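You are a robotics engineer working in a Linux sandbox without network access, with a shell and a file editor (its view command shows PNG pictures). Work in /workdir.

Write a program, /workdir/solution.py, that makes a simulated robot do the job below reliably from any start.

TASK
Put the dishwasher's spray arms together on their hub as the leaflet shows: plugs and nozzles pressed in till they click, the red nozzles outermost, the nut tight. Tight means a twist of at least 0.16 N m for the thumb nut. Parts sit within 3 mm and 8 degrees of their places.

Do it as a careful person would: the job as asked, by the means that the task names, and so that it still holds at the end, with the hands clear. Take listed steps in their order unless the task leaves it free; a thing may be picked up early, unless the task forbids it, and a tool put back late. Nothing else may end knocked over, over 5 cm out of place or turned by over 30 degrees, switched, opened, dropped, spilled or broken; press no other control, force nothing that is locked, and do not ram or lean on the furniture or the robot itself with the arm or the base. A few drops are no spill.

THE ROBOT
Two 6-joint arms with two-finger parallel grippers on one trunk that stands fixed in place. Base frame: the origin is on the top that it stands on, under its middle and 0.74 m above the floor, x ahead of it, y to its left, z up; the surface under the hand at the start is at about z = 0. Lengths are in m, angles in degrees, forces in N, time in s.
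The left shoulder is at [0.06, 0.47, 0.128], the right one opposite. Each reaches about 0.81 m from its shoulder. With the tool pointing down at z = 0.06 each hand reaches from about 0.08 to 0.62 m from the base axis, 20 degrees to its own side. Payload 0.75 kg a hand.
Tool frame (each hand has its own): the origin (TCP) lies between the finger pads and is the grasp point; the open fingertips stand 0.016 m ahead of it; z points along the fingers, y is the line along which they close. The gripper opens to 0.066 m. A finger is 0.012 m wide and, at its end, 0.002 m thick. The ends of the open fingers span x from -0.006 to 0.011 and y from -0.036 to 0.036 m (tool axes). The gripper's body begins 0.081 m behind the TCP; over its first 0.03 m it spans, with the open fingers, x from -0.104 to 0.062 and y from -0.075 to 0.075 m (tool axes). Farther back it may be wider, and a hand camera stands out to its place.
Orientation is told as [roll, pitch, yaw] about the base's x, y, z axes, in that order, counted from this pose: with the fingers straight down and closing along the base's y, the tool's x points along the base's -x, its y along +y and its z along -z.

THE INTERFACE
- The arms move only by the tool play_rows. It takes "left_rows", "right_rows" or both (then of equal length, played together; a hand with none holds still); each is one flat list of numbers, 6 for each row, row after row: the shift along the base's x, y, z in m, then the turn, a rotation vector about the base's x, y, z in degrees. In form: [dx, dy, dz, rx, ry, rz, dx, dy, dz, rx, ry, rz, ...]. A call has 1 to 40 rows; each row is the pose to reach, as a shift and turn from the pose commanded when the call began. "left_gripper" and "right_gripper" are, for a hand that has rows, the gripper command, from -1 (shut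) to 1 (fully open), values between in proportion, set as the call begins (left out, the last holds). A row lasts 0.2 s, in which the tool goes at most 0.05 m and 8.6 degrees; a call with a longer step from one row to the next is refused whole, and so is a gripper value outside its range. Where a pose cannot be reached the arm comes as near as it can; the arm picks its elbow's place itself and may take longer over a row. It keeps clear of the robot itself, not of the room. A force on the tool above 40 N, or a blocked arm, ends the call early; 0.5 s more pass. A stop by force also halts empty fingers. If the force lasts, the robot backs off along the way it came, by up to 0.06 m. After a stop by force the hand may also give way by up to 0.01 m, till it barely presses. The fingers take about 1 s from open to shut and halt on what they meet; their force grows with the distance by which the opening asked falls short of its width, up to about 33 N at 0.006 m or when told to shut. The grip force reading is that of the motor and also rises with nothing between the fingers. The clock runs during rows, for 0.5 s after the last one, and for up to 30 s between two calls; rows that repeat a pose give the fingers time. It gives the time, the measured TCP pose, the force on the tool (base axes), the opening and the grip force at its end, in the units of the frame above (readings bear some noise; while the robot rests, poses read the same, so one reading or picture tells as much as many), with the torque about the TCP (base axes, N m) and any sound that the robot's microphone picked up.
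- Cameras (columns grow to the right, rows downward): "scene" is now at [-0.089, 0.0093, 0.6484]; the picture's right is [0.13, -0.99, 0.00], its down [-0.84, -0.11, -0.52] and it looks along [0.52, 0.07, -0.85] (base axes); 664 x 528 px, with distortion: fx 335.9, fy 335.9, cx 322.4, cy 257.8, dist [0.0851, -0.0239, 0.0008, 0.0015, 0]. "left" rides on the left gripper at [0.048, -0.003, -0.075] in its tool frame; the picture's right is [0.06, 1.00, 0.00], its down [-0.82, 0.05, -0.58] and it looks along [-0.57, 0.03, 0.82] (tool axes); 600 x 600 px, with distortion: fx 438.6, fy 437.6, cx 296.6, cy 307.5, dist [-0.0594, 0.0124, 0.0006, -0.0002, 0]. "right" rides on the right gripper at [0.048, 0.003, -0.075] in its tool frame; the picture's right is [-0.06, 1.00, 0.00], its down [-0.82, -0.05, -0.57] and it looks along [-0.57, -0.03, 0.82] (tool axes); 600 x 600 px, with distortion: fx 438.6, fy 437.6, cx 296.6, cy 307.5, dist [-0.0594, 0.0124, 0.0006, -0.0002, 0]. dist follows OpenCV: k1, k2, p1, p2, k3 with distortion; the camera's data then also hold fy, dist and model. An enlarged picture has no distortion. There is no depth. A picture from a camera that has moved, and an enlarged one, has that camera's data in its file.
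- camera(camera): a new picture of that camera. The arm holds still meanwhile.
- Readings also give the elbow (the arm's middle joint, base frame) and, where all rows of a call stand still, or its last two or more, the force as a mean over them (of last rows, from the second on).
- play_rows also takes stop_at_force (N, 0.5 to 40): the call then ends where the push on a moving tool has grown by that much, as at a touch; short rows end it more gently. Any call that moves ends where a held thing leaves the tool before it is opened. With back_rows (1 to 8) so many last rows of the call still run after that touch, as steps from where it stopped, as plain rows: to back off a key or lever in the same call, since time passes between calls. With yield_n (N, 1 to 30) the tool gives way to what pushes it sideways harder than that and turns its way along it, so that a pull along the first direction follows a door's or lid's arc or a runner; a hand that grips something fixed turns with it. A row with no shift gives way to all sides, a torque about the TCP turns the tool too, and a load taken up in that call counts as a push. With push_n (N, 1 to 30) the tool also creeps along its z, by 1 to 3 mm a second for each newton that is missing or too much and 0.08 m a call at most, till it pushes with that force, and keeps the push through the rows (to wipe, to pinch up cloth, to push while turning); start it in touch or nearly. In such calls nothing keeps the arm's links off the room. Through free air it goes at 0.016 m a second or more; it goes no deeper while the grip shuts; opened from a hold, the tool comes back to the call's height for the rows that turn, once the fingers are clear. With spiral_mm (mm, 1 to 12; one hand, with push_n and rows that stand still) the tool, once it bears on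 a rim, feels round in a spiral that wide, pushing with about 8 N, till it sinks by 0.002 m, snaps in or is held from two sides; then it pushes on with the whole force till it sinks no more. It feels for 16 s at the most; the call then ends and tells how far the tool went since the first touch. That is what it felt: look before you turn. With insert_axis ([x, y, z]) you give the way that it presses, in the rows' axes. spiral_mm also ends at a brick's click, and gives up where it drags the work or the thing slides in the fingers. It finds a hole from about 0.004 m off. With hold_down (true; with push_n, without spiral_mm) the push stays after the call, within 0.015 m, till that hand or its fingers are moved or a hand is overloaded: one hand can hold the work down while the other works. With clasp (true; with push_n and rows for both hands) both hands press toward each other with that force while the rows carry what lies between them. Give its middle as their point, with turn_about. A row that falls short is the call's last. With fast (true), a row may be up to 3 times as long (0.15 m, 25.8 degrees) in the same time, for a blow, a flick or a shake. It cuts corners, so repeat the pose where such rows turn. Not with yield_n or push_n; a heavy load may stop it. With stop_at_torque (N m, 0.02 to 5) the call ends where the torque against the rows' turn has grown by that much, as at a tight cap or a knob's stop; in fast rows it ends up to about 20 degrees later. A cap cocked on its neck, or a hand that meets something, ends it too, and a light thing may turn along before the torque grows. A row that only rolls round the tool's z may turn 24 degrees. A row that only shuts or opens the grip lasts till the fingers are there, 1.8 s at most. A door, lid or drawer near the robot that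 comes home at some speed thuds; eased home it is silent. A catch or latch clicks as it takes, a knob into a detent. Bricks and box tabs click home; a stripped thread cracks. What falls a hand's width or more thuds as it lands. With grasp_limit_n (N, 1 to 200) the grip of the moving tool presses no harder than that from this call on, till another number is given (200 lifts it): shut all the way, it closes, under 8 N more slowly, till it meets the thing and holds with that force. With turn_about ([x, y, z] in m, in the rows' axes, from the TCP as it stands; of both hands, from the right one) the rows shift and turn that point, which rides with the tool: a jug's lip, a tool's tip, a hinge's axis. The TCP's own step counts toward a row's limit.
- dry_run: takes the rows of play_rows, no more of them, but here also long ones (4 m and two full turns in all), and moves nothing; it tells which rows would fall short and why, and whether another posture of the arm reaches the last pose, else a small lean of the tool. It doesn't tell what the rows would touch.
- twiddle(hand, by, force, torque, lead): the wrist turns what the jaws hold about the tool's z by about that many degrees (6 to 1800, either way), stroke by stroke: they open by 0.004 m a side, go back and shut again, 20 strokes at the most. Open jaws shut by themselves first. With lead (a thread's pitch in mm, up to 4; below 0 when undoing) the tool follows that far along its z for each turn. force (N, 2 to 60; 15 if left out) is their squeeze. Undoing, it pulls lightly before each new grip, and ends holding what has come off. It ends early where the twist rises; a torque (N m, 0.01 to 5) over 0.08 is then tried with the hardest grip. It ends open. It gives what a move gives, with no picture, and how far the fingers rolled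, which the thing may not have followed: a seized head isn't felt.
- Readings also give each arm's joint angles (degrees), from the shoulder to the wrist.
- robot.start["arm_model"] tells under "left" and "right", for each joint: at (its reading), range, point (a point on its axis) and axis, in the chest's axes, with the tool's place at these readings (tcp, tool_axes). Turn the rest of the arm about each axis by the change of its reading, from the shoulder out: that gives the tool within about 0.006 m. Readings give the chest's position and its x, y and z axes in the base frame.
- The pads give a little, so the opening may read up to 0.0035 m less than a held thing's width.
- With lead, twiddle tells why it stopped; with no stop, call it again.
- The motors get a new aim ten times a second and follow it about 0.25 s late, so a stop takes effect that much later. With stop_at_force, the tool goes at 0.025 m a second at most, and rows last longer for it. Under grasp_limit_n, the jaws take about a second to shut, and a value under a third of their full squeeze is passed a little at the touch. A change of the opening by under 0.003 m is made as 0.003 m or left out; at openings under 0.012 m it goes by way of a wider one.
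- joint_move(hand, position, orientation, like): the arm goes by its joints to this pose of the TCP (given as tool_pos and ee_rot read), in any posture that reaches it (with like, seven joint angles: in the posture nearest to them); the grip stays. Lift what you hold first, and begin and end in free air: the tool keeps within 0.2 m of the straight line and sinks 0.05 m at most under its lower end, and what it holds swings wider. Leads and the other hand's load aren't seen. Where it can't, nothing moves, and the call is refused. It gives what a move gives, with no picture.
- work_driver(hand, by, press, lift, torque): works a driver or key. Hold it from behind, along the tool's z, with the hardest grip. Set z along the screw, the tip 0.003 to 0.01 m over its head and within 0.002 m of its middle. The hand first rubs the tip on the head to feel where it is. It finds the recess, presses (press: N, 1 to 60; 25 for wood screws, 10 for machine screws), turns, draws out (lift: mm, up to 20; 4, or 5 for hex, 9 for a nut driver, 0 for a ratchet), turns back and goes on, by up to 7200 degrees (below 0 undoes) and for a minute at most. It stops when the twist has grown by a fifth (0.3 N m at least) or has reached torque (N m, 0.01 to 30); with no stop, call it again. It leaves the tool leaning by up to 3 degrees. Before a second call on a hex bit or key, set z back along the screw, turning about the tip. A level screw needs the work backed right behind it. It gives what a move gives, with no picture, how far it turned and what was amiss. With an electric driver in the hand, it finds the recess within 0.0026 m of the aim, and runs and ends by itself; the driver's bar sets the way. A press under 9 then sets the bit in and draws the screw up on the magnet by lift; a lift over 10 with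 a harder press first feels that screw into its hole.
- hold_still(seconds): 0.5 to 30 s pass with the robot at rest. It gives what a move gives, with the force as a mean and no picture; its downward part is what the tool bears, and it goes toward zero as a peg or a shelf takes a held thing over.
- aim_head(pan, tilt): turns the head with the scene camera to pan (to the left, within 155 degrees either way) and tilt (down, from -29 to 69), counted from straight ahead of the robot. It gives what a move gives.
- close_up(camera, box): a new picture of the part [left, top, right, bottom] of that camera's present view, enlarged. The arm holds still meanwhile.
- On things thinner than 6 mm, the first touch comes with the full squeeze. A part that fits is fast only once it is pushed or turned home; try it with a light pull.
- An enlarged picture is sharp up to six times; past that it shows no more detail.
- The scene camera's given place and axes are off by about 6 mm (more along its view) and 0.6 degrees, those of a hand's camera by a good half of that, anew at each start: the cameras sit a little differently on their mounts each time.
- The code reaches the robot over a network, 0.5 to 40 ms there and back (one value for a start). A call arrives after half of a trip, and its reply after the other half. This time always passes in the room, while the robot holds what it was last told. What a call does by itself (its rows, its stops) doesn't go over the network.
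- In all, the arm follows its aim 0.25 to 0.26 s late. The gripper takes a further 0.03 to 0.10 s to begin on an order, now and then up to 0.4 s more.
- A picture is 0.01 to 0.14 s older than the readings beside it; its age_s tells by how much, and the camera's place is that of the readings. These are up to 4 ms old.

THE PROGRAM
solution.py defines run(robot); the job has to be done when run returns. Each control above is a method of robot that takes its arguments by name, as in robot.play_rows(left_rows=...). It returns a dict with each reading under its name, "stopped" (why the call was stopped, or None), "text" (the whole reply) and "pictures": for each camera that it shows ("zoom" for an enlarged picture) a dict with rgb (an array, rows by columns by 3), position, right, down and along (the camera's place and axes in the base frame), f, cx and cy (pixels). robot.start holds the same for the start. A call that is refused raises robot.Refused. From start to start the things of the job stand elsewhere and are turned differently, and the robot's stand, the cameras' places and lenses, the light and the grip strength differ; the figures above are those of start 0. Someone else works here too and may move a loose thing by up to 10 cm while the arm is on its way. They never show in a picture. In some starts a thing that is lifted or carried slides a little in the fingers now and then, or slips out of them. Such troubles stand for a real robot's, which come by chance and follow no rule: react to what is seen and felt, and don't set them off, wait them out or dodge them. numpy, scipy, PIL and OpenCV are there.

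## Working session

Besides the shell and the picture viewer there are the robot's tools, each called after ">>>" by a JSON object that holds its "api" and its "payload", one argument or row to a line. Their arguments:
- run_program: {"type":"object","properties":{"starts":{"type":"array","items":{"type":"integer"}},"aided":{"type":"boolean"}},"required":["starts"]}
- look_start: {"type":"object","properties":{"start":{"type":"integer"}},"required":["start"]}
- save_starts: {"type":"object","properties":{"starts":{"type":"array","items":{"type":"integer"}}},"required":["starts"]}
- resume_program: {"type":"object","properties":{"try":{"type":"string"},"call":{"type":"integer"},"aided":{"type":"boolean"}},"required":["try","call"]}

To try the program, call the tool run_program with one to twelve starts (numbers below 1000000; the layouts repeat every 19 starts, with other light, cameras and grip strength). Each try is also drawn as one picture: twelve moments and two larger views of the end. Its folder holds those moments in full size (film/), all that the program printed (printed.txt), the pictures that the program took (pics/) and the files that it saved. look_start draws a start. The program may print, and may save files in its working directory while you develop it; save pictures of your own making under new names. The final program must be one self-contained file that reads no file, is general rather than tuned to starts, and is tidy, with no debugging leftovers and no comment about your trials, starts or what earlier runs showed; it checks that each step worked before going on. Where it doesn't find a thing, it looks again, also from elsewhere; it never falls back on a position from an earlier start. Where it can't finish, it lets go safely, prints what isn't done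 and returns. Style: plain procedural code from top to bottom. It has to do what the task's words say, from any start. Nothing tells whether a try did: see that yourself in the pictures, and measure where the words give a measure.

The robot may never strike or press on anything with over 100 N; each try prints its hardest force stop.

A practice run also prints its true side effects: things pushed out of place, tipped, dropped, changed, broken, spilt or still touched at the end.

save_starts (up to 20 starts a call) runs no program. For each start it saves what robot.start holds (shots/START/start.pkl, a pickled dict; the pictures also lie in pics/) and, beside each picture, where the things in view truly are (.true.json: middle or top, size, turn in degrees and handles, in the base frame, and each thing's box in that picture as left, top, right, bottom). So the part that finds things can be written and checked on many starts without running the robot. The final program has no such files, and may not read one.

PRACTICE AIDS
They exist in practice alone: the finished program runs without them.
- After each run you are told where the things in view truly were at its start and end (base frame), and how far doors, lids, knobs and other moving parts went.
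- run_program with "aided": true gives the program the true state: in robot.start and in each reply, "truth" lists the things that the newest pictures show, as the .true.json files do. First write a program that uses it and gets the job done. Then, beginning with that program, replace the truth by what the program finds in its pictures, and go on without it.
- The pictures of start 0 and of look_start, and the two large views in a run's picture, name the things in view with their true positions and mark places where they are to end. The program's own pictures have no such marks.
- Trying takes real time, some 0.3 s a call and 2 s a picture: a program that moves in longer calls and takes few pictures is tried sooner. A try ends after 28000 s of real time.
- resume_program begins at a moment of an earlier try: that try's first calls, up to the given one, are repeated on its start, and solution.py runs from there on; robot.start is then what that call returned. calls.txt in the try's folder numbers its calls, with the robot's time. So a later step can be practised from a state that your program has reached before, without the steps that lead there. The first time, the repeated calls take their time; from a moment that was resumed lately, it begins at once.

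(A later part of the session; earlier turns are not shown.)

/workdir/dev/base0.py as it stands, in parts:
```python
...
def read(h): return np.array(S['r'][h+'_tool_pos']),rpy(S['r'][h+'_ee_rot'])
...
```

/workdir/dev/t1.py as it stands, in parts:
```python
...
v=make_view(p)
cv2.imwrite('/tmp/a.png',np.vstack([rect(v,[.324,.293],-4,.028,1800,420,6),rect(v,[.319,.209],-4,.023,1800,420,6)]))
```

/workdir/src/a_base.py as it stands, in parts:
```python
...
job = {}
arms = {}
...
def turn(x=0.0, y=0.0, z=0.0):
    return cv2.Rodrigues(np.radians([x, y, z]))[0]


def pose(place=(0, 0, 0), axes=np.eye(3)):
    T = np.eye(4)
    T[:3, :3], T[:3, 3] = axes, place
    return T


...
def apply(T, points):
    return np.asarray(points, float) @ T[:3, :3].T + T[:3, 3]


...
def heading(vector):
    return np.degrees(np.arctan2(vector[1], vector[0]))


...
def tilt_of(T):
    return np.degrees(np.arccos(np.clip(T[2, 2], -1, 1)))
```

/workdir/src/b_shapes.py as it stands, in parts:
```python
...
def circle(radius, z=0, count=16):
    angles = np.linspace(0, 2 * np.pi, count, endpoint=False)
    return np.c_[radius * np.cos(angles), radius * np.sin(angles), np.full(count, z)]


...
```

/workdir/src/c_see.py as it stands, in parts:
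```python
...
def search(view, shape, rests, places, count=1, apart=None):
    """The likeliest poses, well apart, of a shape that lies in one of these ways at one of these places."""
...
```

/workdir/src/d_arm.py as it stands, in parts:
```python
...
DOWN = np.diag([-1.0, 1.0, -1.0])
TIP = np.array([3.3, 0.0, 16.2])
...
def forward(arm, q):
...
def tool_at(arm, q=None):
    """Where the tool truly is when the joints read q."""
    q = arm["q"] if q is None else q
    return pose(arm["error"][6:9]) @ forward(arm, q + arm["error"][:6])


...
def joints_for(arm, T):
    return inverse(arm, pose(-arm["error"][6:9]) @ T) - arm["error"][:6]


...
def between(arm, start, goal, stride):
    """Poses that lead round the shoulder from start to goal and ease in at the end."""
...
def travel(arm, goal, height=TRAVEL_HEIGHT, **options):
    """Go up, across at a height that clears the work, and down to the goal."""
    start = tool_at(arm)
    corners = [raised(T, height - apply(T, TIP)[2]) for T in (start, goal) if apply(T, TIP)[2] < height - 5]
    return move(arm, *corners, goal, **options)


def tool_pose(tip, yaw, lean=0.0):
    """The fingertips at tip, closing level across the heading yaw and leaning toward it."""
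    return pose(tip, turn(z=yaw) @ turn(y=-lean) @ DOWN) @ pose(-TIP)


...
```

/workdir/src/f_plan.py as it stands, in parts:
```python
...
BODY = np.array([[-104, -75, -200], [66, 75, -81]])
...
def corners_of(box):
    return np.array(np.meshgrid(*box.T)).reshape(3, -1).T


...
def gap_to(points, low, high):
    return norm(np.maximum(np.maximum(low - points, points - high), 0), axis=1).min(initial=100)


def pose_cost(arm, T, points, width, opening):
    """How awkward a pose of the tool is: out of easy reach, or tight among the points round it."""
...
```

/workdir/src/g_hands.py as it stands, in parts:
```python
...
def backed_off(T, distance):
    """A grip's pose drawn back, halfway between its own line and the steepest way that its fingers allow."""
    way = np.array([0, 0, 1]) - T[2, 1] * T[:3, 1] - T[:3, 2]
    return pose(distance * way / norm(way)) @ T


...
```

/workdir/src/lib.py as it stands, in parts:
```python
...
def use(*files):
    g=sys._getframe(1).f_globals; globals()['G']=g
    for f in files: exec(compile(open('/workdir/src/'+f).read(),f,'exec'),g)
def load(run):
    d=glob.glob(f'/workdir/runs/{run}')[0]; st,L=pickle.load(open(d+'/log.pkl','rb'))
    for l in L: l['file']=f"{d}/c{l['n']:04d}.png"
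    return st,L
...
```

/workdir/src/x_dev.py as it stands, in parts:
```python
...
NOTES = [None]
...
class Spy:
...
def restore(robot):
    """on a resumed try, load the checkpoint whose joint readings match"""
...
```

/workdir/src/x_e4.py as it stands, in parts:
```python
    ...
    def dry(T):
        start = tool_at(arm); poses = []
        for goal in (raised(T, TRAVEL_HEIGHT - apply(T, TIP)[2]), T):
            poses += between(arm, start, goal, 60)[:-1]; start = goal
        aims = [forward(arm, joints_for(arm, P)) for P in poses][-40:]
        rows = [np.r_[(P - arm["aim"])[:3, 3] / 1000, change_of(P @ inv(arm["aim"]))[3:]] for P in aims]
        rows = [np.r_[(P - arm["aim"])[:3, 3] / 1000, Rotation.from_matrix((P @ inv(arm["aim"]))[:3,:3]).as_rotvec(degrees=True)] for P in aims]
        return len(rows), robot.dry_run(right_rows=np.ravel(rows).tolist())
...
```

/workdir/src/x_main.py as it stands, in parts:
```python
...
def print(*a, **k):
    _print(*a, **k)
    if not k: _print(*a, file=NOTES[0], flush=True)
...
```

```bash
cd /workdir/src; cat x_e4.py; cat lib.py; cat t14.py; cat ed.py; cat v.py
```

```text
def run(robot):
    robot = Spy(robot); NOTES[0] = open('notes.txt', 'w'); restore(robot)
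    arm = arms['right']
    park(arm)
    def dry(T):
        start = tool_at(arm); poses = []
        for goal in (raised(T, TRAVEL_HEIGHT - apply(T, TIP)[2]), T):
            poses += between(arm, start, goal, 60)[:-1]; start = goal
        aims = [forward(arm, joints_for(arm, P)) for P in poses][-40:]
        rows = [np.r_[(P - arm["aim"])[:3, 3] / 1000, change_of(P @ inv(arm["aim"]))[3:]] for P in aims]
        rows = [np.r_[(P - arm["aim"])[:3, 3] / 1000, Rotation.from_matrix((P @ inv(arm["aim"]))[:3,:3]).as_rotvec(degrees=True)] for P in aims]
        return len(rows), robot.dry_run(right_rows=np.ravel(rows).tolist())
    n, r = dry(tool_at(arm, np.array([40.79, -7.88, 152.2, -41.41, 53.98, 139.05])))
    print(n, {k: v for k, v in r.items() if k != 'pictures'})
    rng = np.random.default_rng(0); out = []
    while len(out) < 500:
        b, d, yaw, lean = rng.uniform(-40, 80), rng.uniform(105, 260), rng.uniform(-180, 180), rng.choice([0, 0, 12, 24, 35, 44, -12, -24])
        T = tool_pose(arm['shoulder'] * [1, 1, 0] + turn(z=b) @ [d, 0, 7], yaw, lean)
        q = joints_for(arm, T)
        if not (((q > arm["range"][:, 0] + 3) & (q < arm["range"][:, 1] - 3)).all() and abs(q[3]) < 85 and q[4] > 5): continue
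        try: n, r = dry(T); out.append((T, q, joints_for(arm, raised(T, TRAVEL_HEIGHT - apply(T, TIP)[2])), pose_cost(arm, T, job['fixtures'], 17, 22), n, r['text']))
        except robot.Refused as e: print('refused', e)
    pickle.dump(out, open('dry.pkl', 'wb'))
    print(arm['range'])
import glob,pickle,sys,os
def use(*files):
    g=sys._getframe(1).f_globals; globals()['G']=g
    for f in files: exec(compile(open('/workdir/src/'+f).read(),f,'exec'),g)
def load(run):
    d=glob.glob(f'/workdir/runs/{run}')[0]; st,L=pickle.load(open(d+'/log.pkl','rb'))
    for l in L: l['file']=f"{d}/c{l['n']:04d}.png"
    return st,L
def picture(l):
    import cv2
    p=dict(list(l['reply']['pictures'].values())[0]); p['rgb']=cv2.imread(l['file'])[:,:,::-1].copy(); return p
sys.path.append('/workdir/dev')
from mont import mont
def overlay(view,items,scale=1,crop=None):
    import cv2,numpy as np
    g=G
    im=cv2.resize(view['rgb'][:,:,::-1],None,fx=scale,fy=scale,interpolation=cv2.INTER_CUBIC); allu=[]
    for it in items:
        P,U,N=g['outline'](view,*it); ok=g['sample'](view['free'],U)>0
        if not ok.any(): continue
        o,s=g['edges_across'](view,U[ok],N[ok],2); good=((s>0)&(abs(o)<1.2)).any(1); allu.append(U[ok])
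        for u,k in zip(U[ok],good): cv2.circle(im,tuple(int(v) for v in np.round(((u+.5)*scale-.5)*16)),16,(0,255,0) if k else (255,0,255),-1,cv2.LINE_AA,4)
    if crop and allu:
        u=np.vstack(allu)*scale; c=(u.min(0)+u.max(0))/2; h=(u.max(0)-u.min(0)).max()/2*crop
        im=im[int(max(0,c[1]-h)):int(c[1]+h),int(max(0,c[0]-h)):int(c[0]+h)]
    return im
NAME={'spray arm hub':'hub','bearing ring':'ring','wide wash arm':'wide arm','spacer bush':'spacer','narrow rinse arm':'narrow arm','flush plug':'plug','white nozzle':'white nozzle','red nozzle':'red nozzle','thumb nut':'nut'}
def fit_dims(build,d,sig,V,spread,rounds=(6,4,3,2,2,2),minshare=0.45):
    import numpy as np
    from scipy.spatial import cKDTree
    g=G; d=np.array(d,float)+1e-3; d0=d.copy(); n=len(d); V=[[v,T] for v,T in V]
    for reach in rounds:
        sh=build(d); shs=[build(d+1e-3*e) for e in np.eye(n)]; H=np.diag(1/np.square(sig)); b=H@(d0-d); shares=[]
        for it in V:
            v=it[0]; f=g['fit'](v,sh,it[1],spread,reaches=(reach+2,reach,2)); T=it[1]=f['T']; shares.append(f['share'])
            if f['share']<minshare: continue
            P,U,N=g['outline'](v,sh,T); ok=g['sample'](v['free'],U)>0; P,U,N=P[ok],U[ok],N[ok]; J=[]
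            for s in shs:
                P2,U2,_=g['outline'](v,s,T); dist,j=cKDTree(P2).query(P); J.append(((U2[j]-U)*N).sum(1)/1e-3*(dist<0.01))
            for e in np.eye(6): J.append(((g['project'](v,g['apply'](T@g['nudge'](e*1e-3),P))-U)*N).sum(1)/1e-3)
            J=np.array(J).T; o,s=g['edges_across'](v,U,N,reach); w=max(reach/2.5,.7); votes=s*np.exp(-.5*(o/w)**2); k=votes.argmax(1); r=np.arange(len(k))
            W=J.T*votes[r,k]; A=W@J; A[n:,n:]+=np.diag(1/np.square(spread)); c=W@o[r,k]; K=A[:n,n:]@np.linalg.inv(A[n:,n:])
            H=H+A[:n,:n]-K@A[n:,:n]; b=b+c[:n]-K@c[n:]
        d=d+np.linalg.solve(H,b)*1.3; print(d,'share',np.mean(shares).round(2))
    print('sd',np.sqrt(np.diag(np.linalg.inv(H))))
    return d,V
def tracks(run):
    """(name, commanded joint path, q before, q after, log entry) for each play_rows call"""
    import numpy as np
    from scipy.spatial.transform import Rotation
    g=G; st,L=load(run); A=pickle.loads([l for l in L if l['state']][0]['state'])[0]; aim={}; out=[]; prev=st
    for l in L:
        r=l['reply']
        if l['call']=='joint_move': aim[l['kw']['hand']]=g['pose'](1000*np.array(l['kw']['position']),Rotation.from_euler('xyz',l['kw']['orientation'],degrees=True).as_matrix()@g['DOWN'])
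        if l['call']=='play_rows':
            for n in A:
                if n+'_rows' in l['kw']:
                    R=np.reshape(l['kw'][n+'_rows'],(-1,6)); Ts=[aim[n]]+[g['pose'](aim[n][:3,3]+1000*x[:3],g['turn'](*x[3:])@aim[n][:3,:3]) for x in R]
                    out.append((n,np.array([g['inverse'](A[n],T) for T in Ts]),g['inverse'](A[n],g['read_pose'](prev,n)),g['inverse'](A[n],g['read_pose'](r,n)),l,A[n]))
                    aim[n]=g['read_pose'](r,n) if r['stopped'] else Ts[-1]
        if 'left_tool_pos' in r: prev=r
    return out
"""offline: plans for the lying nozzle in all layouts"""
import sys,json,glob,time; sys.path.insert(0,'/workdir/src')
from lib import *
use('a_base.py','b_shapes.py','c_see.py','d_arm.py','e_look.py','f_plan.py','g_hands.py','h_job.py','x_dev.py')
class R: 
    def aim_head(s,**k): pass
for s in map(int,sys.argv[1:]):
    r=R(); r.start=pickle.load(open(f'/workdir/shots/{s}/start.pkl','rb')); set_up(r)
    T=json.load(open(f'/workdir/shots/{s}/pics/000_scene.true.json')); T=T if isinstance(T,list) else T['things']
    trays=[]
    for t in T:
        c=1000*np.array(t['centre']) if 'centre' in t else None
        if 'tray' in t['name']: trays.append(apply(pose(c,turn(z=t['yaw'])),rectangle(*(1000*np.array(t['size'][:2])),0,0))[:,:2])
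        if t['name'] in NAME:
            th=[x for x in things if x['kind']==NAME[t['name']] and x['T'] is None][0]; sh=th['shape']
            th['T']=pose(c-[0,0,sh['height']/2],turn(z=t['yaw']))
            if t['tilt']>45: ly=th; c0=c
    if len(trays)<2: trays.append(np.array([[200,100],[480,100],[480,400],[200,400.]]))
    ly['T']=pose(c0*[1,1,0])@tumbles_of(ly['shape'])[0]
    job['trays']=sorted(trays,key=lambda b:b[:,1].mean()); job['fixtures']=fixtures(job['trays'])
    hub=the('hub'); hub['T']=pose(place_for_hub(hub)*[1,1,0])
    for th in things[1:]:
        if th['kind']!='red nozzle':
            G=goals_for(th); th['T']=min(G,key=lambda g:g[1])[0]; th['base']=the(th['goes on'])
    arm=arms['right']; costs=[]; t0=time.time()
    for k in range(0,24,2):
        ly['T']=pose(c0*[1,1,0]+[0,0,round(c0[2]-9)])@tumbles_of(ly['shape'])[k]; costs.append(best_grip(arm,ly,goals_for(ly))[0])
    t1=time.time(); rests=rests_for(arm,ly); t2=time.time(); c2=[]
    for k in range(0,24,2):
        if costs[k//2]<40: c2.append(0); continue
        ly['T']=pose(c0*[1,1,0]+[0,0,round(c0[2]-9)])@tumbles_of(ly['shape'])[k]; c2.append(best_grip(arm,ly,rests)[0])
    print(s,'hub',hub['T'][:2,3],'at',c0[:2].round(),'clear',np.array(list(clear_places(arm,ly))).ravel(),'\n  direct',np.round(costs),'\n  rests ',np.round([4*r[1] for r in rests[::24]]),'\n  via   ',np.round(c2),'t',round((t1-t0)/12,2),round(t2-t1,1),round(time.time()-t2,1))
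def edit(f, *pairs):
    s=open(f).read()
    for a,b in pairs:
        assert s.count(a)==1,(f,a,s.count(a))
        s=s.replace(a,b)
    open(f,'w').write(s)
def cut(f,a,b,new):
    s=open(f).read(); i=s.index(a); j=s.index(b,i) if b else len(s)
    open(f,'w').write(s[:i]+new+s[j:])
"""v.py run n [n...]: pictures with the known things drawn in"""
import sys; sys.path.insert(0,'/workdir/src')
from lib import *
use('a_base.py','b_shapes.py','c_see.py','d_arm.py','e_look.py','f_plan.py','g_hands.py','h_job.py','x_dev.py')
ims=[]; plain='-p' in sys.argv
for a in sys.argv[1:]:
    if a=='-p': continue
    if 'start' in a: st,L=load(a); P=[l for l in L if l['state']]; n0=L[0]['n']; continue
    l=P[int(a)] if int(a)<0 else [l for l in P if l['n']>=int(a)][0]; load_state(l['state']); p=picture(l); c=l['kw']['camera']
    if c=='scene': v=make_view(p,camera_pose(p)); items=[(t['shape'],t['T']) for t in known_things()]
    else:
        arm=arms[c]; v=make_view(p,camera_at(arm,arm['q']))
        if arm['held']: arm['held']['T']=tool_at(arm)@arm['hold']
        items=[(t['shape'],t['T']) for t in known_things() if norm(middle_of(t)-tool_at(arm)[:3,3])<330 and apply(inv(v['T']),middle_of(t))[2]>20]
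    im=overlay(v,[] if plain else items); cv2.putText(im,f"{l['n']}",(4,20),0,0.6,(0,255,255),1); ims.append(im)
mont(ims,min(3,len(ims)),600)
```

```bash
cd /workdir/src; cat > t26.py <<'E'
import pickle,re,collections,numpy as np
np.set_printoptions(precision=1,suppress=True,linewidth=200)
D=pickle.load(open('/workdir/runs/027_start11/dry.pkl','rb'))
c=collections.Counter(re.sub(r'-?[\d.]+','#',d[5])[:420] for d in D)
for k,v in c.most_common(8): print(v,k,'\n')
E
python3 t26.py; head -c 900 ../runs/027_start11/notes.txt
```

```text
241 every row is in reach 

97 right hand would fall short: row #, # (row #: the arm would meet the robot's body; short by # m and # degrees; no clear posture reaches the last pose from here) 

38 right hand would fall short: row # (row #: the arm would meet the robot's body; short by # m and # degrees; no clear posture reaches the last pose from here; it does with the tool turned by [#, #, #] degrees about the base axes) 

34 right hand would fall short: row #, # (row #: the arm would meet the robot's body; short by # m and # degrees; no clear posture reaches the last pose from here; it does with the tool turned by [#, #, #] degrees about the base axes) 

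11 right hand would fall short: row #, #, #, #, #, #, #, #, #, #, #, #, #, #, #, # (row #: joint # at its end (# is at the shoulder); short by # m and # degrees; another posture of the arm reaches the last pose) 

8 right hand would fall short: row #, #, #, #, #, #, #, # (row #: joint # at its end (# is at the shoulder); short by # m and # degrees; another posture of the arm reaches the last pose) 

7 right hand would fall short: row #, #, # (row #: the arm would meet the robot's body; short by # m and # degrees; no clear posture reaches the last pose from here) 

6 right hand would fall short: row #, #, #, #, #, #, #, #, #, # (row #: joint # at its end (# is at the shoulder); short by # m and # degrees; another posture of the arm reaches the last pose) 
```

```bash
cd /workdir/src; cat > t26.py <<'E'
import sys; sys.path.insert(0,'/workdir/src')
from lib import *
use('a_base.py','b_shapes.py','c_see.py','d_arm.py','e_look.py','f_plan.py','g_hands.py','h_job.py','x_dev.py')
import re,collections
D=pickle.load(open('/workdir/runs/027_start11/dry.pkl','rb'))
sh=np.array([60,-470,128.])
import matplotlib; matplotlib.use('Agg'); import matplotlib.pyplot as plt
ok=np.array(['every row' in d[5] for d in D]); body=np.array(["robot's body" in d[5] for d in D])
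print(ok.sum(),body.sum(),collections.Counter(re.sub(r'.*\(row \d+: ','',d[5])[:30] for d in D if 'every' not in d[5]))
print(open('/workdir/runs/027_start11/printed.txt').read()[-300:])
Q=np.array([d[1] for d in D]); T=np.array([d[0] for d in D]); cost=np.array([d[3] for d in D])
tipd=np.array([norm(apply(t,TIP)[:2]-sh[:2]) for t in T]); wr=np.array([norm((t[:3,3]-186*t[:3,2])[:2]-sh[:2]) for t in T])
fig,ax=plt.subplots(2,3,figsize=(16,10)); col=np.where(ok,'g',np.where(body,'r','b'))
ax=ax.ravel()
for a,(x,y,n) in zip(ax,[(Q[:,5],tipd,'q5/tipd'),(Q[:,5],wr,'q5/wr'),(Q[:,2],Q[:,4],'q2/q4'),(Q[:,5],Q[:,2],'q5/q2'),(Q[:,3],Q[:,4],'q3/q4'),(np.minimum(cost,60),tipd,'cost/tipd')]):
    a.scatter(x,y,c=col,s=14); a.set_title(n)
plt.tight_layout(); plt.savefig('/tmp/a.png',dpi=80)
E
python3 t26.py
```

```text
Traceback (most recent call last):
  File "/workdir/src/t26.py", line 7, in <module>
    import matplotlib; matplotlib.use('Agg'); import matplotlib.pyplot as plt
    ^^^^^^^^^^^^^^^^^
ModuleNotFoundError: No module named 'matplotlib'
```

```bash
cd /workdir/src; cat > plot.py <<'E'
import cv2,numpy as np
def scatter(panels,cols=3,size=480):
    ims=[]
    for x,y,c,n in panels:
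        im=np.full((size,size,3),255,np.uint8); x=np.asarray(x,float); y=np.asarray(y,float)
        x0,x1,y0,y1=x.min(),x.max(),y.min(),y.max()
        px=lambda a:int(40+(a-x0)/(x1-x0+1e-9)*(size-55)); py=lambda b:int(size-30-(b-y0)/(y1-y0+1e-9)*(size-55))
        for a in np.linspace(x0,x1,6): cv2.putText(im,f'{a:.0f}' if x1-x0>10 else f'{a:.1f}',(px(a)-12,size-10),0,.4,(0,0,0)); cv2.line(im,(px(a),25),(px(a),size-30),(225,)*3)
        for b in np.linspace(y0,y1,6): cv2.putText(im,f'{b:.0f}' if y1-y0>10 else f'{b:.1f}',(2,py(b)+4),0,.4,(0,0,0)); cv2.line(im,(40,py(b)),(size-15,py(b)),(225,)*3)
        for a,b,k in zip(x,y,c): cv2.circle(im,(px(a),py(b)),3,{'g':(0,160,0),'r':(0,0,230),'b':(230,100,0),'k':(0,0,0)}[k],-1)
        cv2.putText(im,n,(60,16),0,.5,(0,0,0)); ims.append(im)
    while len(ims)%cols: ims.append(np.full((size,size,3),255,np.uint8))
    cv2.imwrite('/tmp/a.png',np.vstack([np.hstack(ims[k:k+cols]) for k in range(0,len(ims),cols)]))
E
cat > t26.py <<'E'
import sys; sys.path.insert(0,'/workdir/src')
from lib import *
from plot import scatter
use('a_base.py','b_shapes.py','c_see.py','d_arm.py','e_look.py','f_plan.py','g_hands.py','h_job.py','x_dev.py')
import re,collections
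D=pickle.load(open('/workdir/runs/027_start11/dry.pkl','rb'))
sh=np.array([60,-470,128.])
ok=np.array(['every row' in d[5] for d in D]); body=np.array(["robot's body" in d[5] for d in D])
print(ok.sum(),body.sum(),collections.Counter(re.sub(r'.*\(row \d+: ','',d[5])[:30] for d in D if 'every' not in d[5]))
print(open('/workdir/runs/027_start11/printed.txt').read()[-300:])
Q=np.array([d[1] for d in D]); T=np.array([d[0] for d in D]); cost=np.array([d[3] for d in D])
tipd=np.array([norm(apply(t,TIP)[:2]-sh[:2]) for t in T]); wr=np.array([norm((t[:3,3]-186*t[:3,2])[:2]-sh[:2]) for t in T])
col=np.where(ok,'g',np.where(body,'r','b'))
scatter([(x,y,col,n) for x,y,n in [(Q[:,5],tipd,'q5/tipd'),(Q[:,5],wr,'q5/wr'),(Q[:,2],Q[:,4],'q2/q4'),(Q[:,5],Q[:,2],'q5/q2'),(Q[:,3],Q[:,4],'q3/q4'),(np.minimum(cost,60),tipd,'cost/tipd')]])
E
python3 t26.py
```

```text
241 178 Counter({"the arm would meet the robot's": 178, 'joint 6 at its end (1 is at th': 81})
4], [0.38, -0.567, 0.031]], 'top_z': 0.141, 'own_corners': [[0.596, -0.66, 0.007], [0.453, -0.671, 0.006], [0.593, -0.592, 0.006], [0.551, -0.721, 0.006]], 'lies_open': 0.12, 'neck': [0.341, -0.634, 0.009]}]}
[[-175.  175.]
 [-104.   70.]
 [   2.  178.]
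 [-175.  175.]
 [-105.  126.]
 [-175.  175.]]
```

View /tmp/a.png

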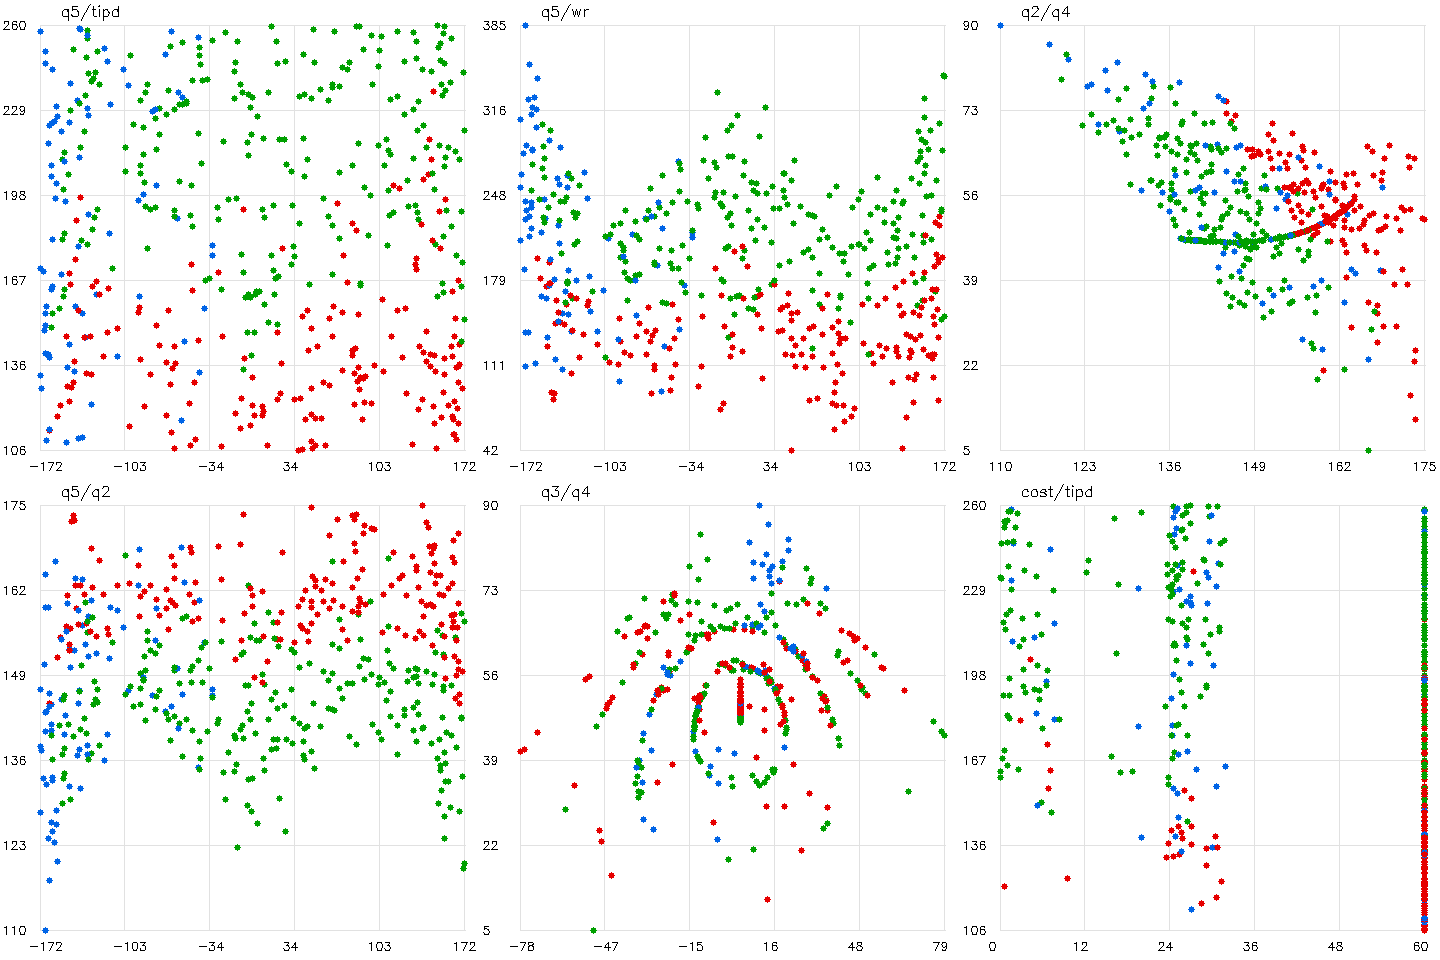

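```bash
cd /workdir/src; cat > t26.py <<'E'
import sys; sys.path.insert(0,'/workdir/src')
from lib import *
from plot import scatter
use('a_base.py','b_shapes.py','c_see.py','d_arm.py','e_look.py','f_plan.py','g_hands.py','h_job.py','x_dev.py')
import re,collections
D=pickle.load(open('/workdir/runs/027_start11/dry.pkl','rb'))
sh=np.array([60,-470,128.])
ok=np.array(['every row' in d[5] for d in D]); body=np.array(["robot's body" in d[5] for d in D])
Q=np.array([d[1] for d in D]); T=np.array([d[0] for d in D]); cost=np.array([d[3] for d in D])
for k in np.flatnonzero(~ok&~body&(abs(Q[:,5])<100))[:4]: print(Q[k].round(),D[k][2].round(),D[k][4],D[k][5][:200])
col=np.where(ok,'g',np.where(body,'r','b')); m=ok|body
def dist(t,p): return norm((apply(t,p)-sh)[:2])
best=[]
for x in range(-100,101,10):
  for z in range(-200,20,10):
    d=np.array([dist(t,[x,0,z]) for t in T[m]]); o=np.argsort(d); b=body[m][o]
    err=np.cumsum(~b)+ (b.sum()-np.cumsum(b)); best.append((err.min(),x,z,d[o][err.argmin()]))
print(sorted(best)[:5])
axis=np.c_[np.full(14,60),np.full(14,-470),np.linspace(0,130,14)]
g=np.array([gap_to(apply(inv(t),axis),*BODY) for t in T])
_,x,z,lim=sorted(best)[0]
d=np.array([dist(t,[x,0,z]) for t in T]); 
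short=np.array([float(re.search(r'short by ([\d.]+)',e[5]).group(1))*1000 if 'short by' in e[5] else 0 for e in D])
scatter([(a[m],b[m],col[m],n) for a,b,n in [(Q[:,5],d,'q5/d'),(Q[:,5],g,'q5/gap'),(Q[:,0],d,'q0/d'),(d,short,'d/short'),(g,d,'g/d'),(Q[:,3],d,'q3/d')]])
E
python3 t26.py
```

```text
[ 38. -20. 159. -34.  39. -78.] [  38.  -40.  133.  -19.   80. -104.] 37 right hand would fall short: row 26, 27, 28, 29, 30, 31, 32, 33, 34, 35, 36, 37 (row 26: joint 6 at its end (1 is at the shoulder); short by 0.002 m and 113.0 degrees; no clear posture reaches the las
[ 64. -14. 154. -23.  56. -39.] [ 64. -34. 129. -18.  97. -57.] 34 right hand would fall short: row 26, 27, 28, 29, 30, 31, 32, 33, 34 (row 26: joint 6 at its end (1 is at the shoulder); short by 0.003 m and 140.0 degrees; no clear posture reaches the last pose from 
[ -2. -10. 146. -14.  45. -81.] [ -2. -27. 122.  -9.  84. -92.] 30 right hand would fall short: row 25, 26, 27, 28, 29, 30 (row 25: joint 6 at its end (1 is at the shoulder); short by 0.001 m and 101.0 degrees; another posture of the arm reaches the last pose)
[ 11. -26. 163. -28.  52. -55.] [ 11. -45. 135. -21.  95. -77.] 29 right hand would fall short: row 25, 26, 27, 28, 29 (row 25: joint 6 at its end (1 is at the shoulder); short by 0.003 m and 103.0 degrees; no clear posture reaches the last pose from here)
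[(np.int64(17), 0, -80, np.float64(164.1795671785692)), (np.int64(17), 0, -70, np.float64(166.2887377356102)), (np.int64(19), -10, -70, np.float64(169.13753318719247)), (np.int64(20), -10, -90, np.float64(167.20548114808807)), (np.int64(20), -10, -80, np.float64(165.2135524523076))]
```

View /tmp/a.png

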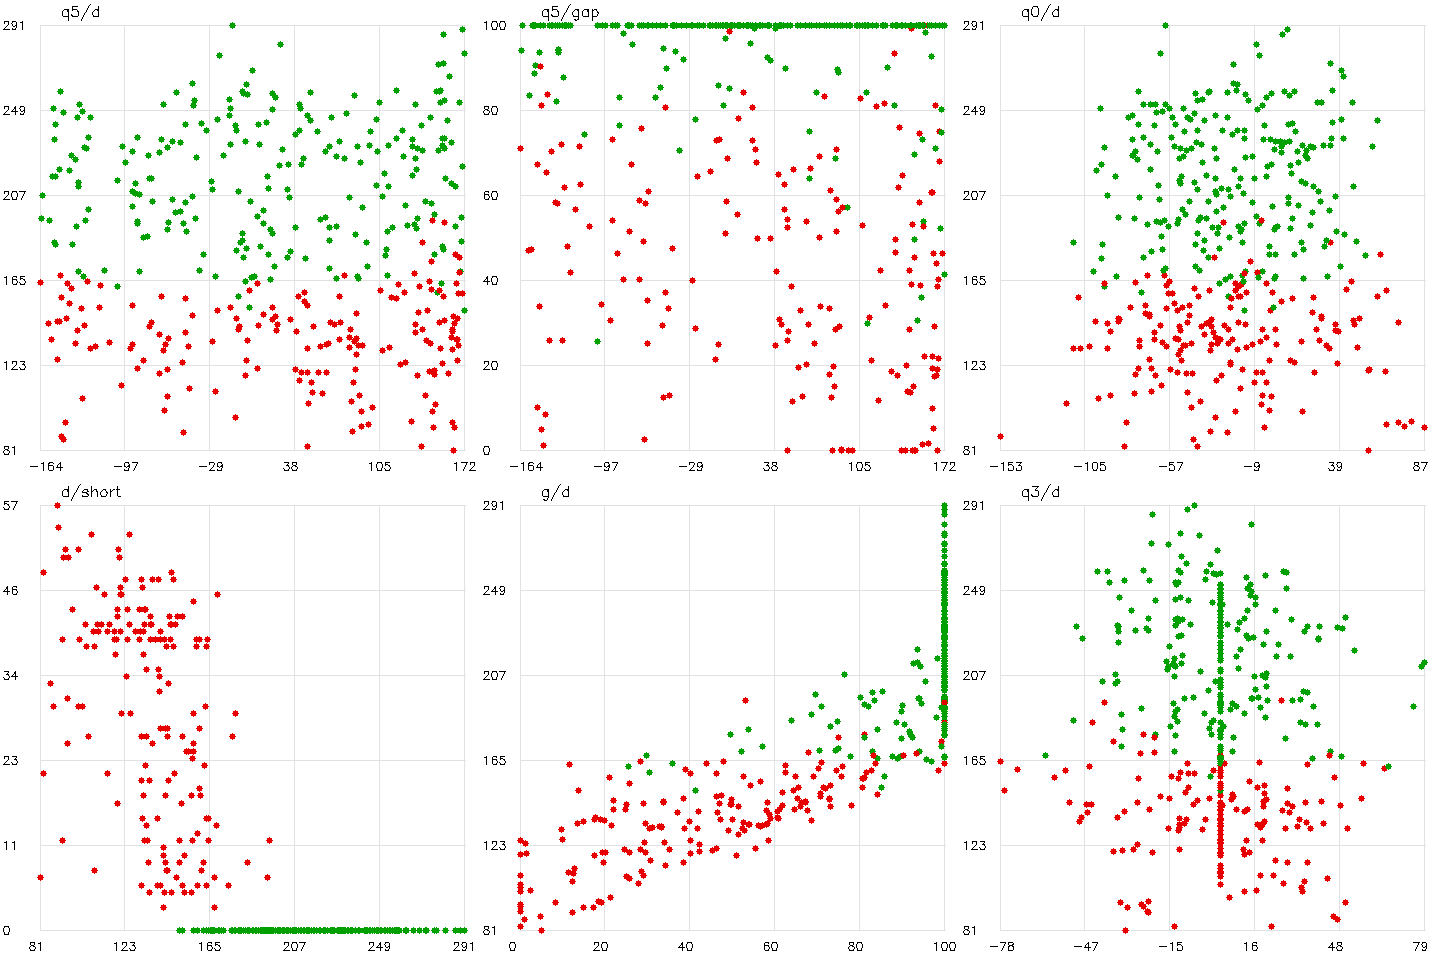

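```bash
cd /workdir/src; cat > t26.py <<'E'
import sys; sys.path.insert(0,'/workdir/src')
from lib import *
from plot import scatter
use('a_base.py','b_shapes.py','c_see.py','d_arm.py','e_look.py','f_plan.py','g_hands.py','h_job.py','x_dev.py')
import re,collections,json
D=pickle.load(open('/workdir/runs/027_start11/dry.pkl','rb'))
sh=np.array([60,-470,128.])
ok=np.array(['every row' in d[5] for d in D]); body=np.array(["robot's body" in d[5] for d in D])
m=ok|body; Q=np.array([d[1] for d in D])[m]; T=np.array([d[0] for d in D])[m]; b=body[m]
P=np.array([[x,0,z] for x in range(-100,101,10) for z in range(-200,20,10)])
d=np.array([norm((apply(t,P)-sh)[:,:2],axis=1) for t in T])
lim=np.sort(d[~b],axis=0)[2]   # allow two good ones inside
cover=(d<lim)&b[:,None]; left=b.copy()
for k in range(3):
    j=(cover&left[:,None]).sum(0).argmax(); left&=~cover[:,j]; print(P[j],lim[j].round(),left.sum())
for k in np.flatnonzero(b&(d[:,[tuple(p) for p in P].index((0,0,-80))]>166)): print(Q[k].round(), d[k,[tuple(p) for p in P].index((0,0,-80))].round(), (180-tilt_of(T[k])).round(), [e[5] for e,mm in zip(D,m) if mm][k][29:110])
for s in (4,14,17,18):
    J=json.load(open(f'/workdir/shots/{s}/pics/000_scene.true.json')); J=J if isinstance(J,list) else J['things']
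    for t in J:
        if t['name']=='red nozzle' and t['tilt']>45: print(s,{k:t[k] for k in t if k in('centre','yaw','tilt','size')}, norm(1000*np.array(t['centre'][:2])-sh[:2]), heading(1000*np.array(t['centre'][:2])-sh[:2]))
n=0
for run in glob.glob('/workdir/runs/026_*'):
    st,L=pickle.load(open(run+'/log.pkl','rb'))
    for l in L:
        for k in ('left_rows','right_rows'):
            if k in l['kw']:
                R=np.reshape(l['kw'][k],(-1,6))
                if len(R)>1 and norm(np.diff(R[:,3:],axis=0),axis=1).max()>100: print(run[-11:],l['n'],len(R),l['reply']['stopped'],l['reply']['text'][:100].replace('\n',' '))
E
python3 t26.py; grep -h "refused" ../runs/026*/notes.txt | head
```

```text
[  0   0 -80] 157.0 29
[-10   0 -30] 155.0 21
[ -40    0 -200] 128.0 17
[ 62.   4. 145. -25.  71. 164.] 178.0 44.0 row 9, 10 (row 9: the arm would meet the robot's body; short by 0.029 m and 0.0 d
[ 34. -10. 155. -44.  52. 138.] 184.0 35.0 row 9 (row 9: the arm would meet the robot's body; short by 0.009 m and 0.0 degre
[-12.  -8. 153. -36.  58. 146.] 174.0 35.0 row 11 (row 11: the arm would meet the robot's body; short by 0.006 m and 0.0 deg
[-61. -21. 154.   3.  48.  76.] 167.0 0.0 row 11 (row 11: the arm would meet the robot's body; short by 0.003 m and 0.0 deg
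[-15. -15. 154. -26.  53. 132.] 168.0 24.0 row 10 (row 10: the arm would meet the robot's body; short by 0.014 m and 0.0 deg
[ -70.   -1.  153.   44.   64. -148.] 167.0 44.0 row 26 (row 26: the arm would meet the robot's body; short by 0.007 m and 0.0 deg
[ -6. -21. 159.  26.  21. 146.] 195.0 24.0 row 16 (row 16: the arm would meet the robot's body; short by 0.012 m and 0.0 deg
[ -8.   3. 146. -21.  72. 168.] 169.0 44.0 row 14, 15 (row 14: the arm would meet the robot's body; short by 0.045 m and 0.0
[-32.   4. 145. -21.  72. 167.] 176.0 44.0 row 16, 17 (row 16: the arm would meet the robot's body; short by 0.026 m and 0.0
[-27.   2. 148. -40.  64. 156.] 194.0 44.0 row 14 (row 14: the arm would meet the robot's body; short by 0.007 m and 0.0 deg
4 {'centre': [0.173, -0.379, 0.009], 'size': [0.017, 0.017, 0.025], 'yaw': -116.0, 'tilt': 90} 145.08618128546908 38.844831656726
14 {'centre': [0.229, -0.577, 0.009], 'size': [0.017, 0.017, 0.025], 'yaw': -131.0, 'tilt': 90} 200.02499843769527 -32.33937707974127
17 {'centre': [0.18, -0.423, 0.009], 'size': [0.017, 0.017, 0.025], 'yaw': -104.0, 'tilt': 90} 128.87590930814028 21.38862282781884
18 {'centre': [0.167, -0.4, 0.009], 'size': [0.017, 0.017, 0.025], 'yaw': -117.0, 'tilt': 90} 127.8632081562167 33.192936578401444
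/026_start9 967 35 None t: 1588.8 left_tool_pos: [0.3205, 0.4694, 0.2563] left_ee_rot: [0.0, 3.3, -2.3] left_contact_force: 
/026_start6 694 36 None t: 1126.8 left_tool_pos: [0.3319, 0.4691, 0.2595] left_ee_rot: [-1.0, -3.7, -1.1] left_contact_force
026_start10 101 35 None t: 206.7 left_tool_pos: [0.3036, 0.3054, 0.0448] left_ee_rot: [-4.4, -10.5, 171.6] left_contact_forc
026_start10 108 35 None t: 222.3 left_tool_pos: [0.3345, 0.4824, 0.2572] left_ee_rot: [5.5, 1.0, -5.0] left_contact_force: [
026_start10 113 34 None t: 235.5 left_tool_pos: [0.306, 0.3067, 0.0854] left_ee_rot: [-4.1, -10.4, 173.0] left_contact_force
026_start10 555 40 None t: 944.0 left_tool_pos: [0.3352, 0.4825, 0.2578] left_ee_rot: [5.7, 0.8, -4.8] left_contact_force: [
026_start10 590 36 None t: 1005.7 left_tool_pos: [0.3352, 0.4825, 0.2578] left_ee_rot: [5.7, 0.8, -4.8] left_contact_force: 
/026_start2 514 40 None t: 838.7 left_tool_pos: [0.3287, 0.4699, 0.2569] left_ee_rot: [-0.8, -1.7, -0.8] left_contact_force:
/026_start2 529 36 None t: 868.8 left_tool_pos: [0.3287, 0.4699, 0.2569] left_ee_rot: [-0.8, -1.7, -0.8] left_contact_force:
/026_start4 671 40 None t: 1097.2 left_tool_pos: [0.3362, 0.4729, 0.2565] left_ee_rot: [1.5, -0.5, -0.3] left_contact_force:
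/026_start4 688 40 None t: 1131.4 left_tool_pos: [0.3362, 0.4729, 0.2565] left_ee_rot: [1.5, -0.5, -0.3] left_contact_force:
```

```bash
cd /workdir/src; cat > x_e4.py <<'E'

def run(robot):
    robot = Spy(robot); NOTES[0] = open('notes.txt', 'w'); restore(robot)
    arm = arms['right']
    travel(arm, tool_pose([*(arm["shoulder"][:2] + [240, 120]), 200], 27))
    def dry(T):
        start = tool_at(arm); poses = []
        for goal in (backed_off(T, 120), T):
            poses += between(arm, start, goal, 60)[:-1] ; start = goal
        aims = [forward(arm, joints_for(arm, P)) for P in poses + [T]][-40:]
        rows = [np.r_[(P - arm["aim"])[:3, 3] / 1000, Rotation.from_matrix((P @ inv(arm["aim"]))[:3,:3]).as_rotvec(degrees=True)] for P in aims]
        return len(rows), robot.dry_run(right_rows=np.ravel(rows).tolist())
    rng = np.random.default_rng(1); out = []
    while len(out) < 1300:
        b, d, az, lean, roll = rng.uniform(20, 40), rng.uniform(110, 150), rng.uniform(-75, 75), rng.uniform(10, 62), rng.uniform(-180, 180)
        axes = turn(z=b + 180 + az) @ turn(y=-lean) @ turn(z=roll) @ DOWN
        T = pose(arm['shoulder'] * [1, 1, 0] + turn(z=b) @ [d, 0, 5], axes) @ pose(-TIP)
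        q = joints_for(arm, T)
        if apply(T, corners_of(BODY))[:, 2].min() < -15: continue
        if not (((q > arm["range"][:, 0] + 3) & (q < arm["range"][:, 1] - 3)).all() and abs(q[3]) < 85 and q[4] > 5): continue
        try: n, r = dry(T); out.append((T, q, (b, d, az, lean, roll), pose_cost(arm, T, job['fixtures'], 17, 22), n, r['text']))
        except robot.Refused as e: print('refused', e)
    pickle.dump(out, open('dry.pkl', 'wb'))
E
./mk.sh a_base.py b_shapes.py c_see.py d_arm.py e_look.py f_plan.py g_hands.py h_job.py x_dev.py x_e4.py; grep -h "survey red\|grip red" ../runs/026_start4/notes.txt | head -5; grep -n "Trying\|Giving\|Not fit\|together" ../runs/026_start4/notes.txt | head
```

```text
    [9] survey red nozzle 1.17 [ 369.74 -328.09   21.25] 0.0
    [9] survey red nozzle 1.16 [ 171.2  -380.27    8.47] 90.0
    [105] survey red nozzle 1.17 [ 369.74 -328.09   21.25] 0.0
    [105] survey red nozzle 1.16 [ 171.2  -380.27    8.47] 90.0
    [120] survey red nozzle 1.16 [ 369.74 -328.09   21.25] 0.0
47:Trying again, as the left arm did not get to where it was sent.
61:Trying again, as the left arm did not get to where it was sent.
83:Trying again, as the left arm did not get to where it was sent.
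184:Trying again, as the left arm did not get to where it was sent.
404:Trying again, as the narrow arm is not where it was.
412:Trying again, as the narrow arm is not where it was.
428:Trying again, as the narrow arm is not where it was.
472:Trying again, as there is no way to put the red nozzle in place as it is held.
477:Trying again, as there is no way to put the red nozzle in place as it is held.
533:The spray arms are put together.
```

>>> {"api": "resume_program", "payload": {
  "try": "026_start11",
  "call": 27
}}

```text
start 11: the program ran to its end; ended at 112 s after 1301 calls; force stops 0; side effects: none; picture: runs/028_start11/film.png
truly, at the start (base frame, m): spray arm hub middle [0.393, -0.054, 0.073], turned -106.0 degrees; bearing ring middle [0.25, 0.125, 0.01], turned -89.0 degrees; wide wash arm middle [0.316, 0.29, 0.019], turned 1.0 degrees; spacer bush middle [0.382, 0.109, 0.015], turned -151.0 degrees; narrow rinse arm middle [0.318, 0.205, 0.016], turned 1.0 degrees; flush plug middle [0.445, -0.295, 0.017], turned -90.0 degrees; flush plug middle [0.445, -0.375, 0.017], turned -90.0 degrees; white nozzle middle [0.26, -0.294, 0.018], turned -90.0 degrees; white nozzle middle [0.26, -0.374, 0.018], turned -90.0 degrees; white nozzle middle [0.35, -0.454, 0.018], turned -90.0 degrees; white nozzle middle [0.35, -0.294, 0.018], turned -90.0 degrees; red nozzle middle [0.265, -0.498, 0.014], turned 59.0 degrees; red nozzle middle [0.35, -0.374, 0.018], turned -90.0 degrees; thumb nut middle [0.445, -0.455, 0.015], turned -90.0 degrees; nozzle tray middle [0.36, -0.379, 0.007], turned -90.0 degrees; blue t-shirt middle [0.478, -0.657, 0.049], its own corners (two of the hem, then the upper outer ends) [[0.596, -0.66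, 0.007], [0.453, -0.671, 0.006], [0.593, -0.592, 0.006], [0.551, -0.721, 0.006]], the middle of its top edge [0.341, -0.634, 0.009], 12% lying open
truly, at the end (base frame, m): spray arm hub middle [0.393, -0.054, 0.073], turned -106.0 degrees; bearing ring middle [0.25, 0.125, 0.01], turned -89.0 degrees; wide wash arm middle [0.316, 0.29, 0.019], turned 1.0 degrees; spacer bush middle [0.382, 0.109, 0.015], turned -151.0 degrees; narrow rinse arm middle [0.318, 0.205, 0.016], turned 1.0 degrees; flush plug middle [0.445, -0.295, 0.017], turned -90.0 degrees; flush plug middle [0.445, -0.375, 0.017], turned -90.0 degrees; white nozzle middle [0.26, -0.294, 0.018], turned -90.0 degrees; white nozzle middle [0.26, -0.374, 0.018], turned -90.0 degrees; white nozzle middle [0.35, -0.454, 0.018], turned -90.0 degrees; white nozzle middle [0.35, -0.294, 0.018], turned -90.0 degrees; red nozzle middle [0.265, -0.498, 0.014], turned 59.0 degrees; red nozzle middle [0.35, -0.374, 0.018], turned -90.0 degrees; thumb nut middle [0.445, -0.455, 0.015], turned -90.0 degrees; nozzle tray middle [0.36, -0.379, 0.007], turned -90.0 degrees; spray arm tray middle [0.318, 0.215, 0.006], turned -89.0 degrees
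restored /workdir/runs/026_start11/cp_0027.pkl
```

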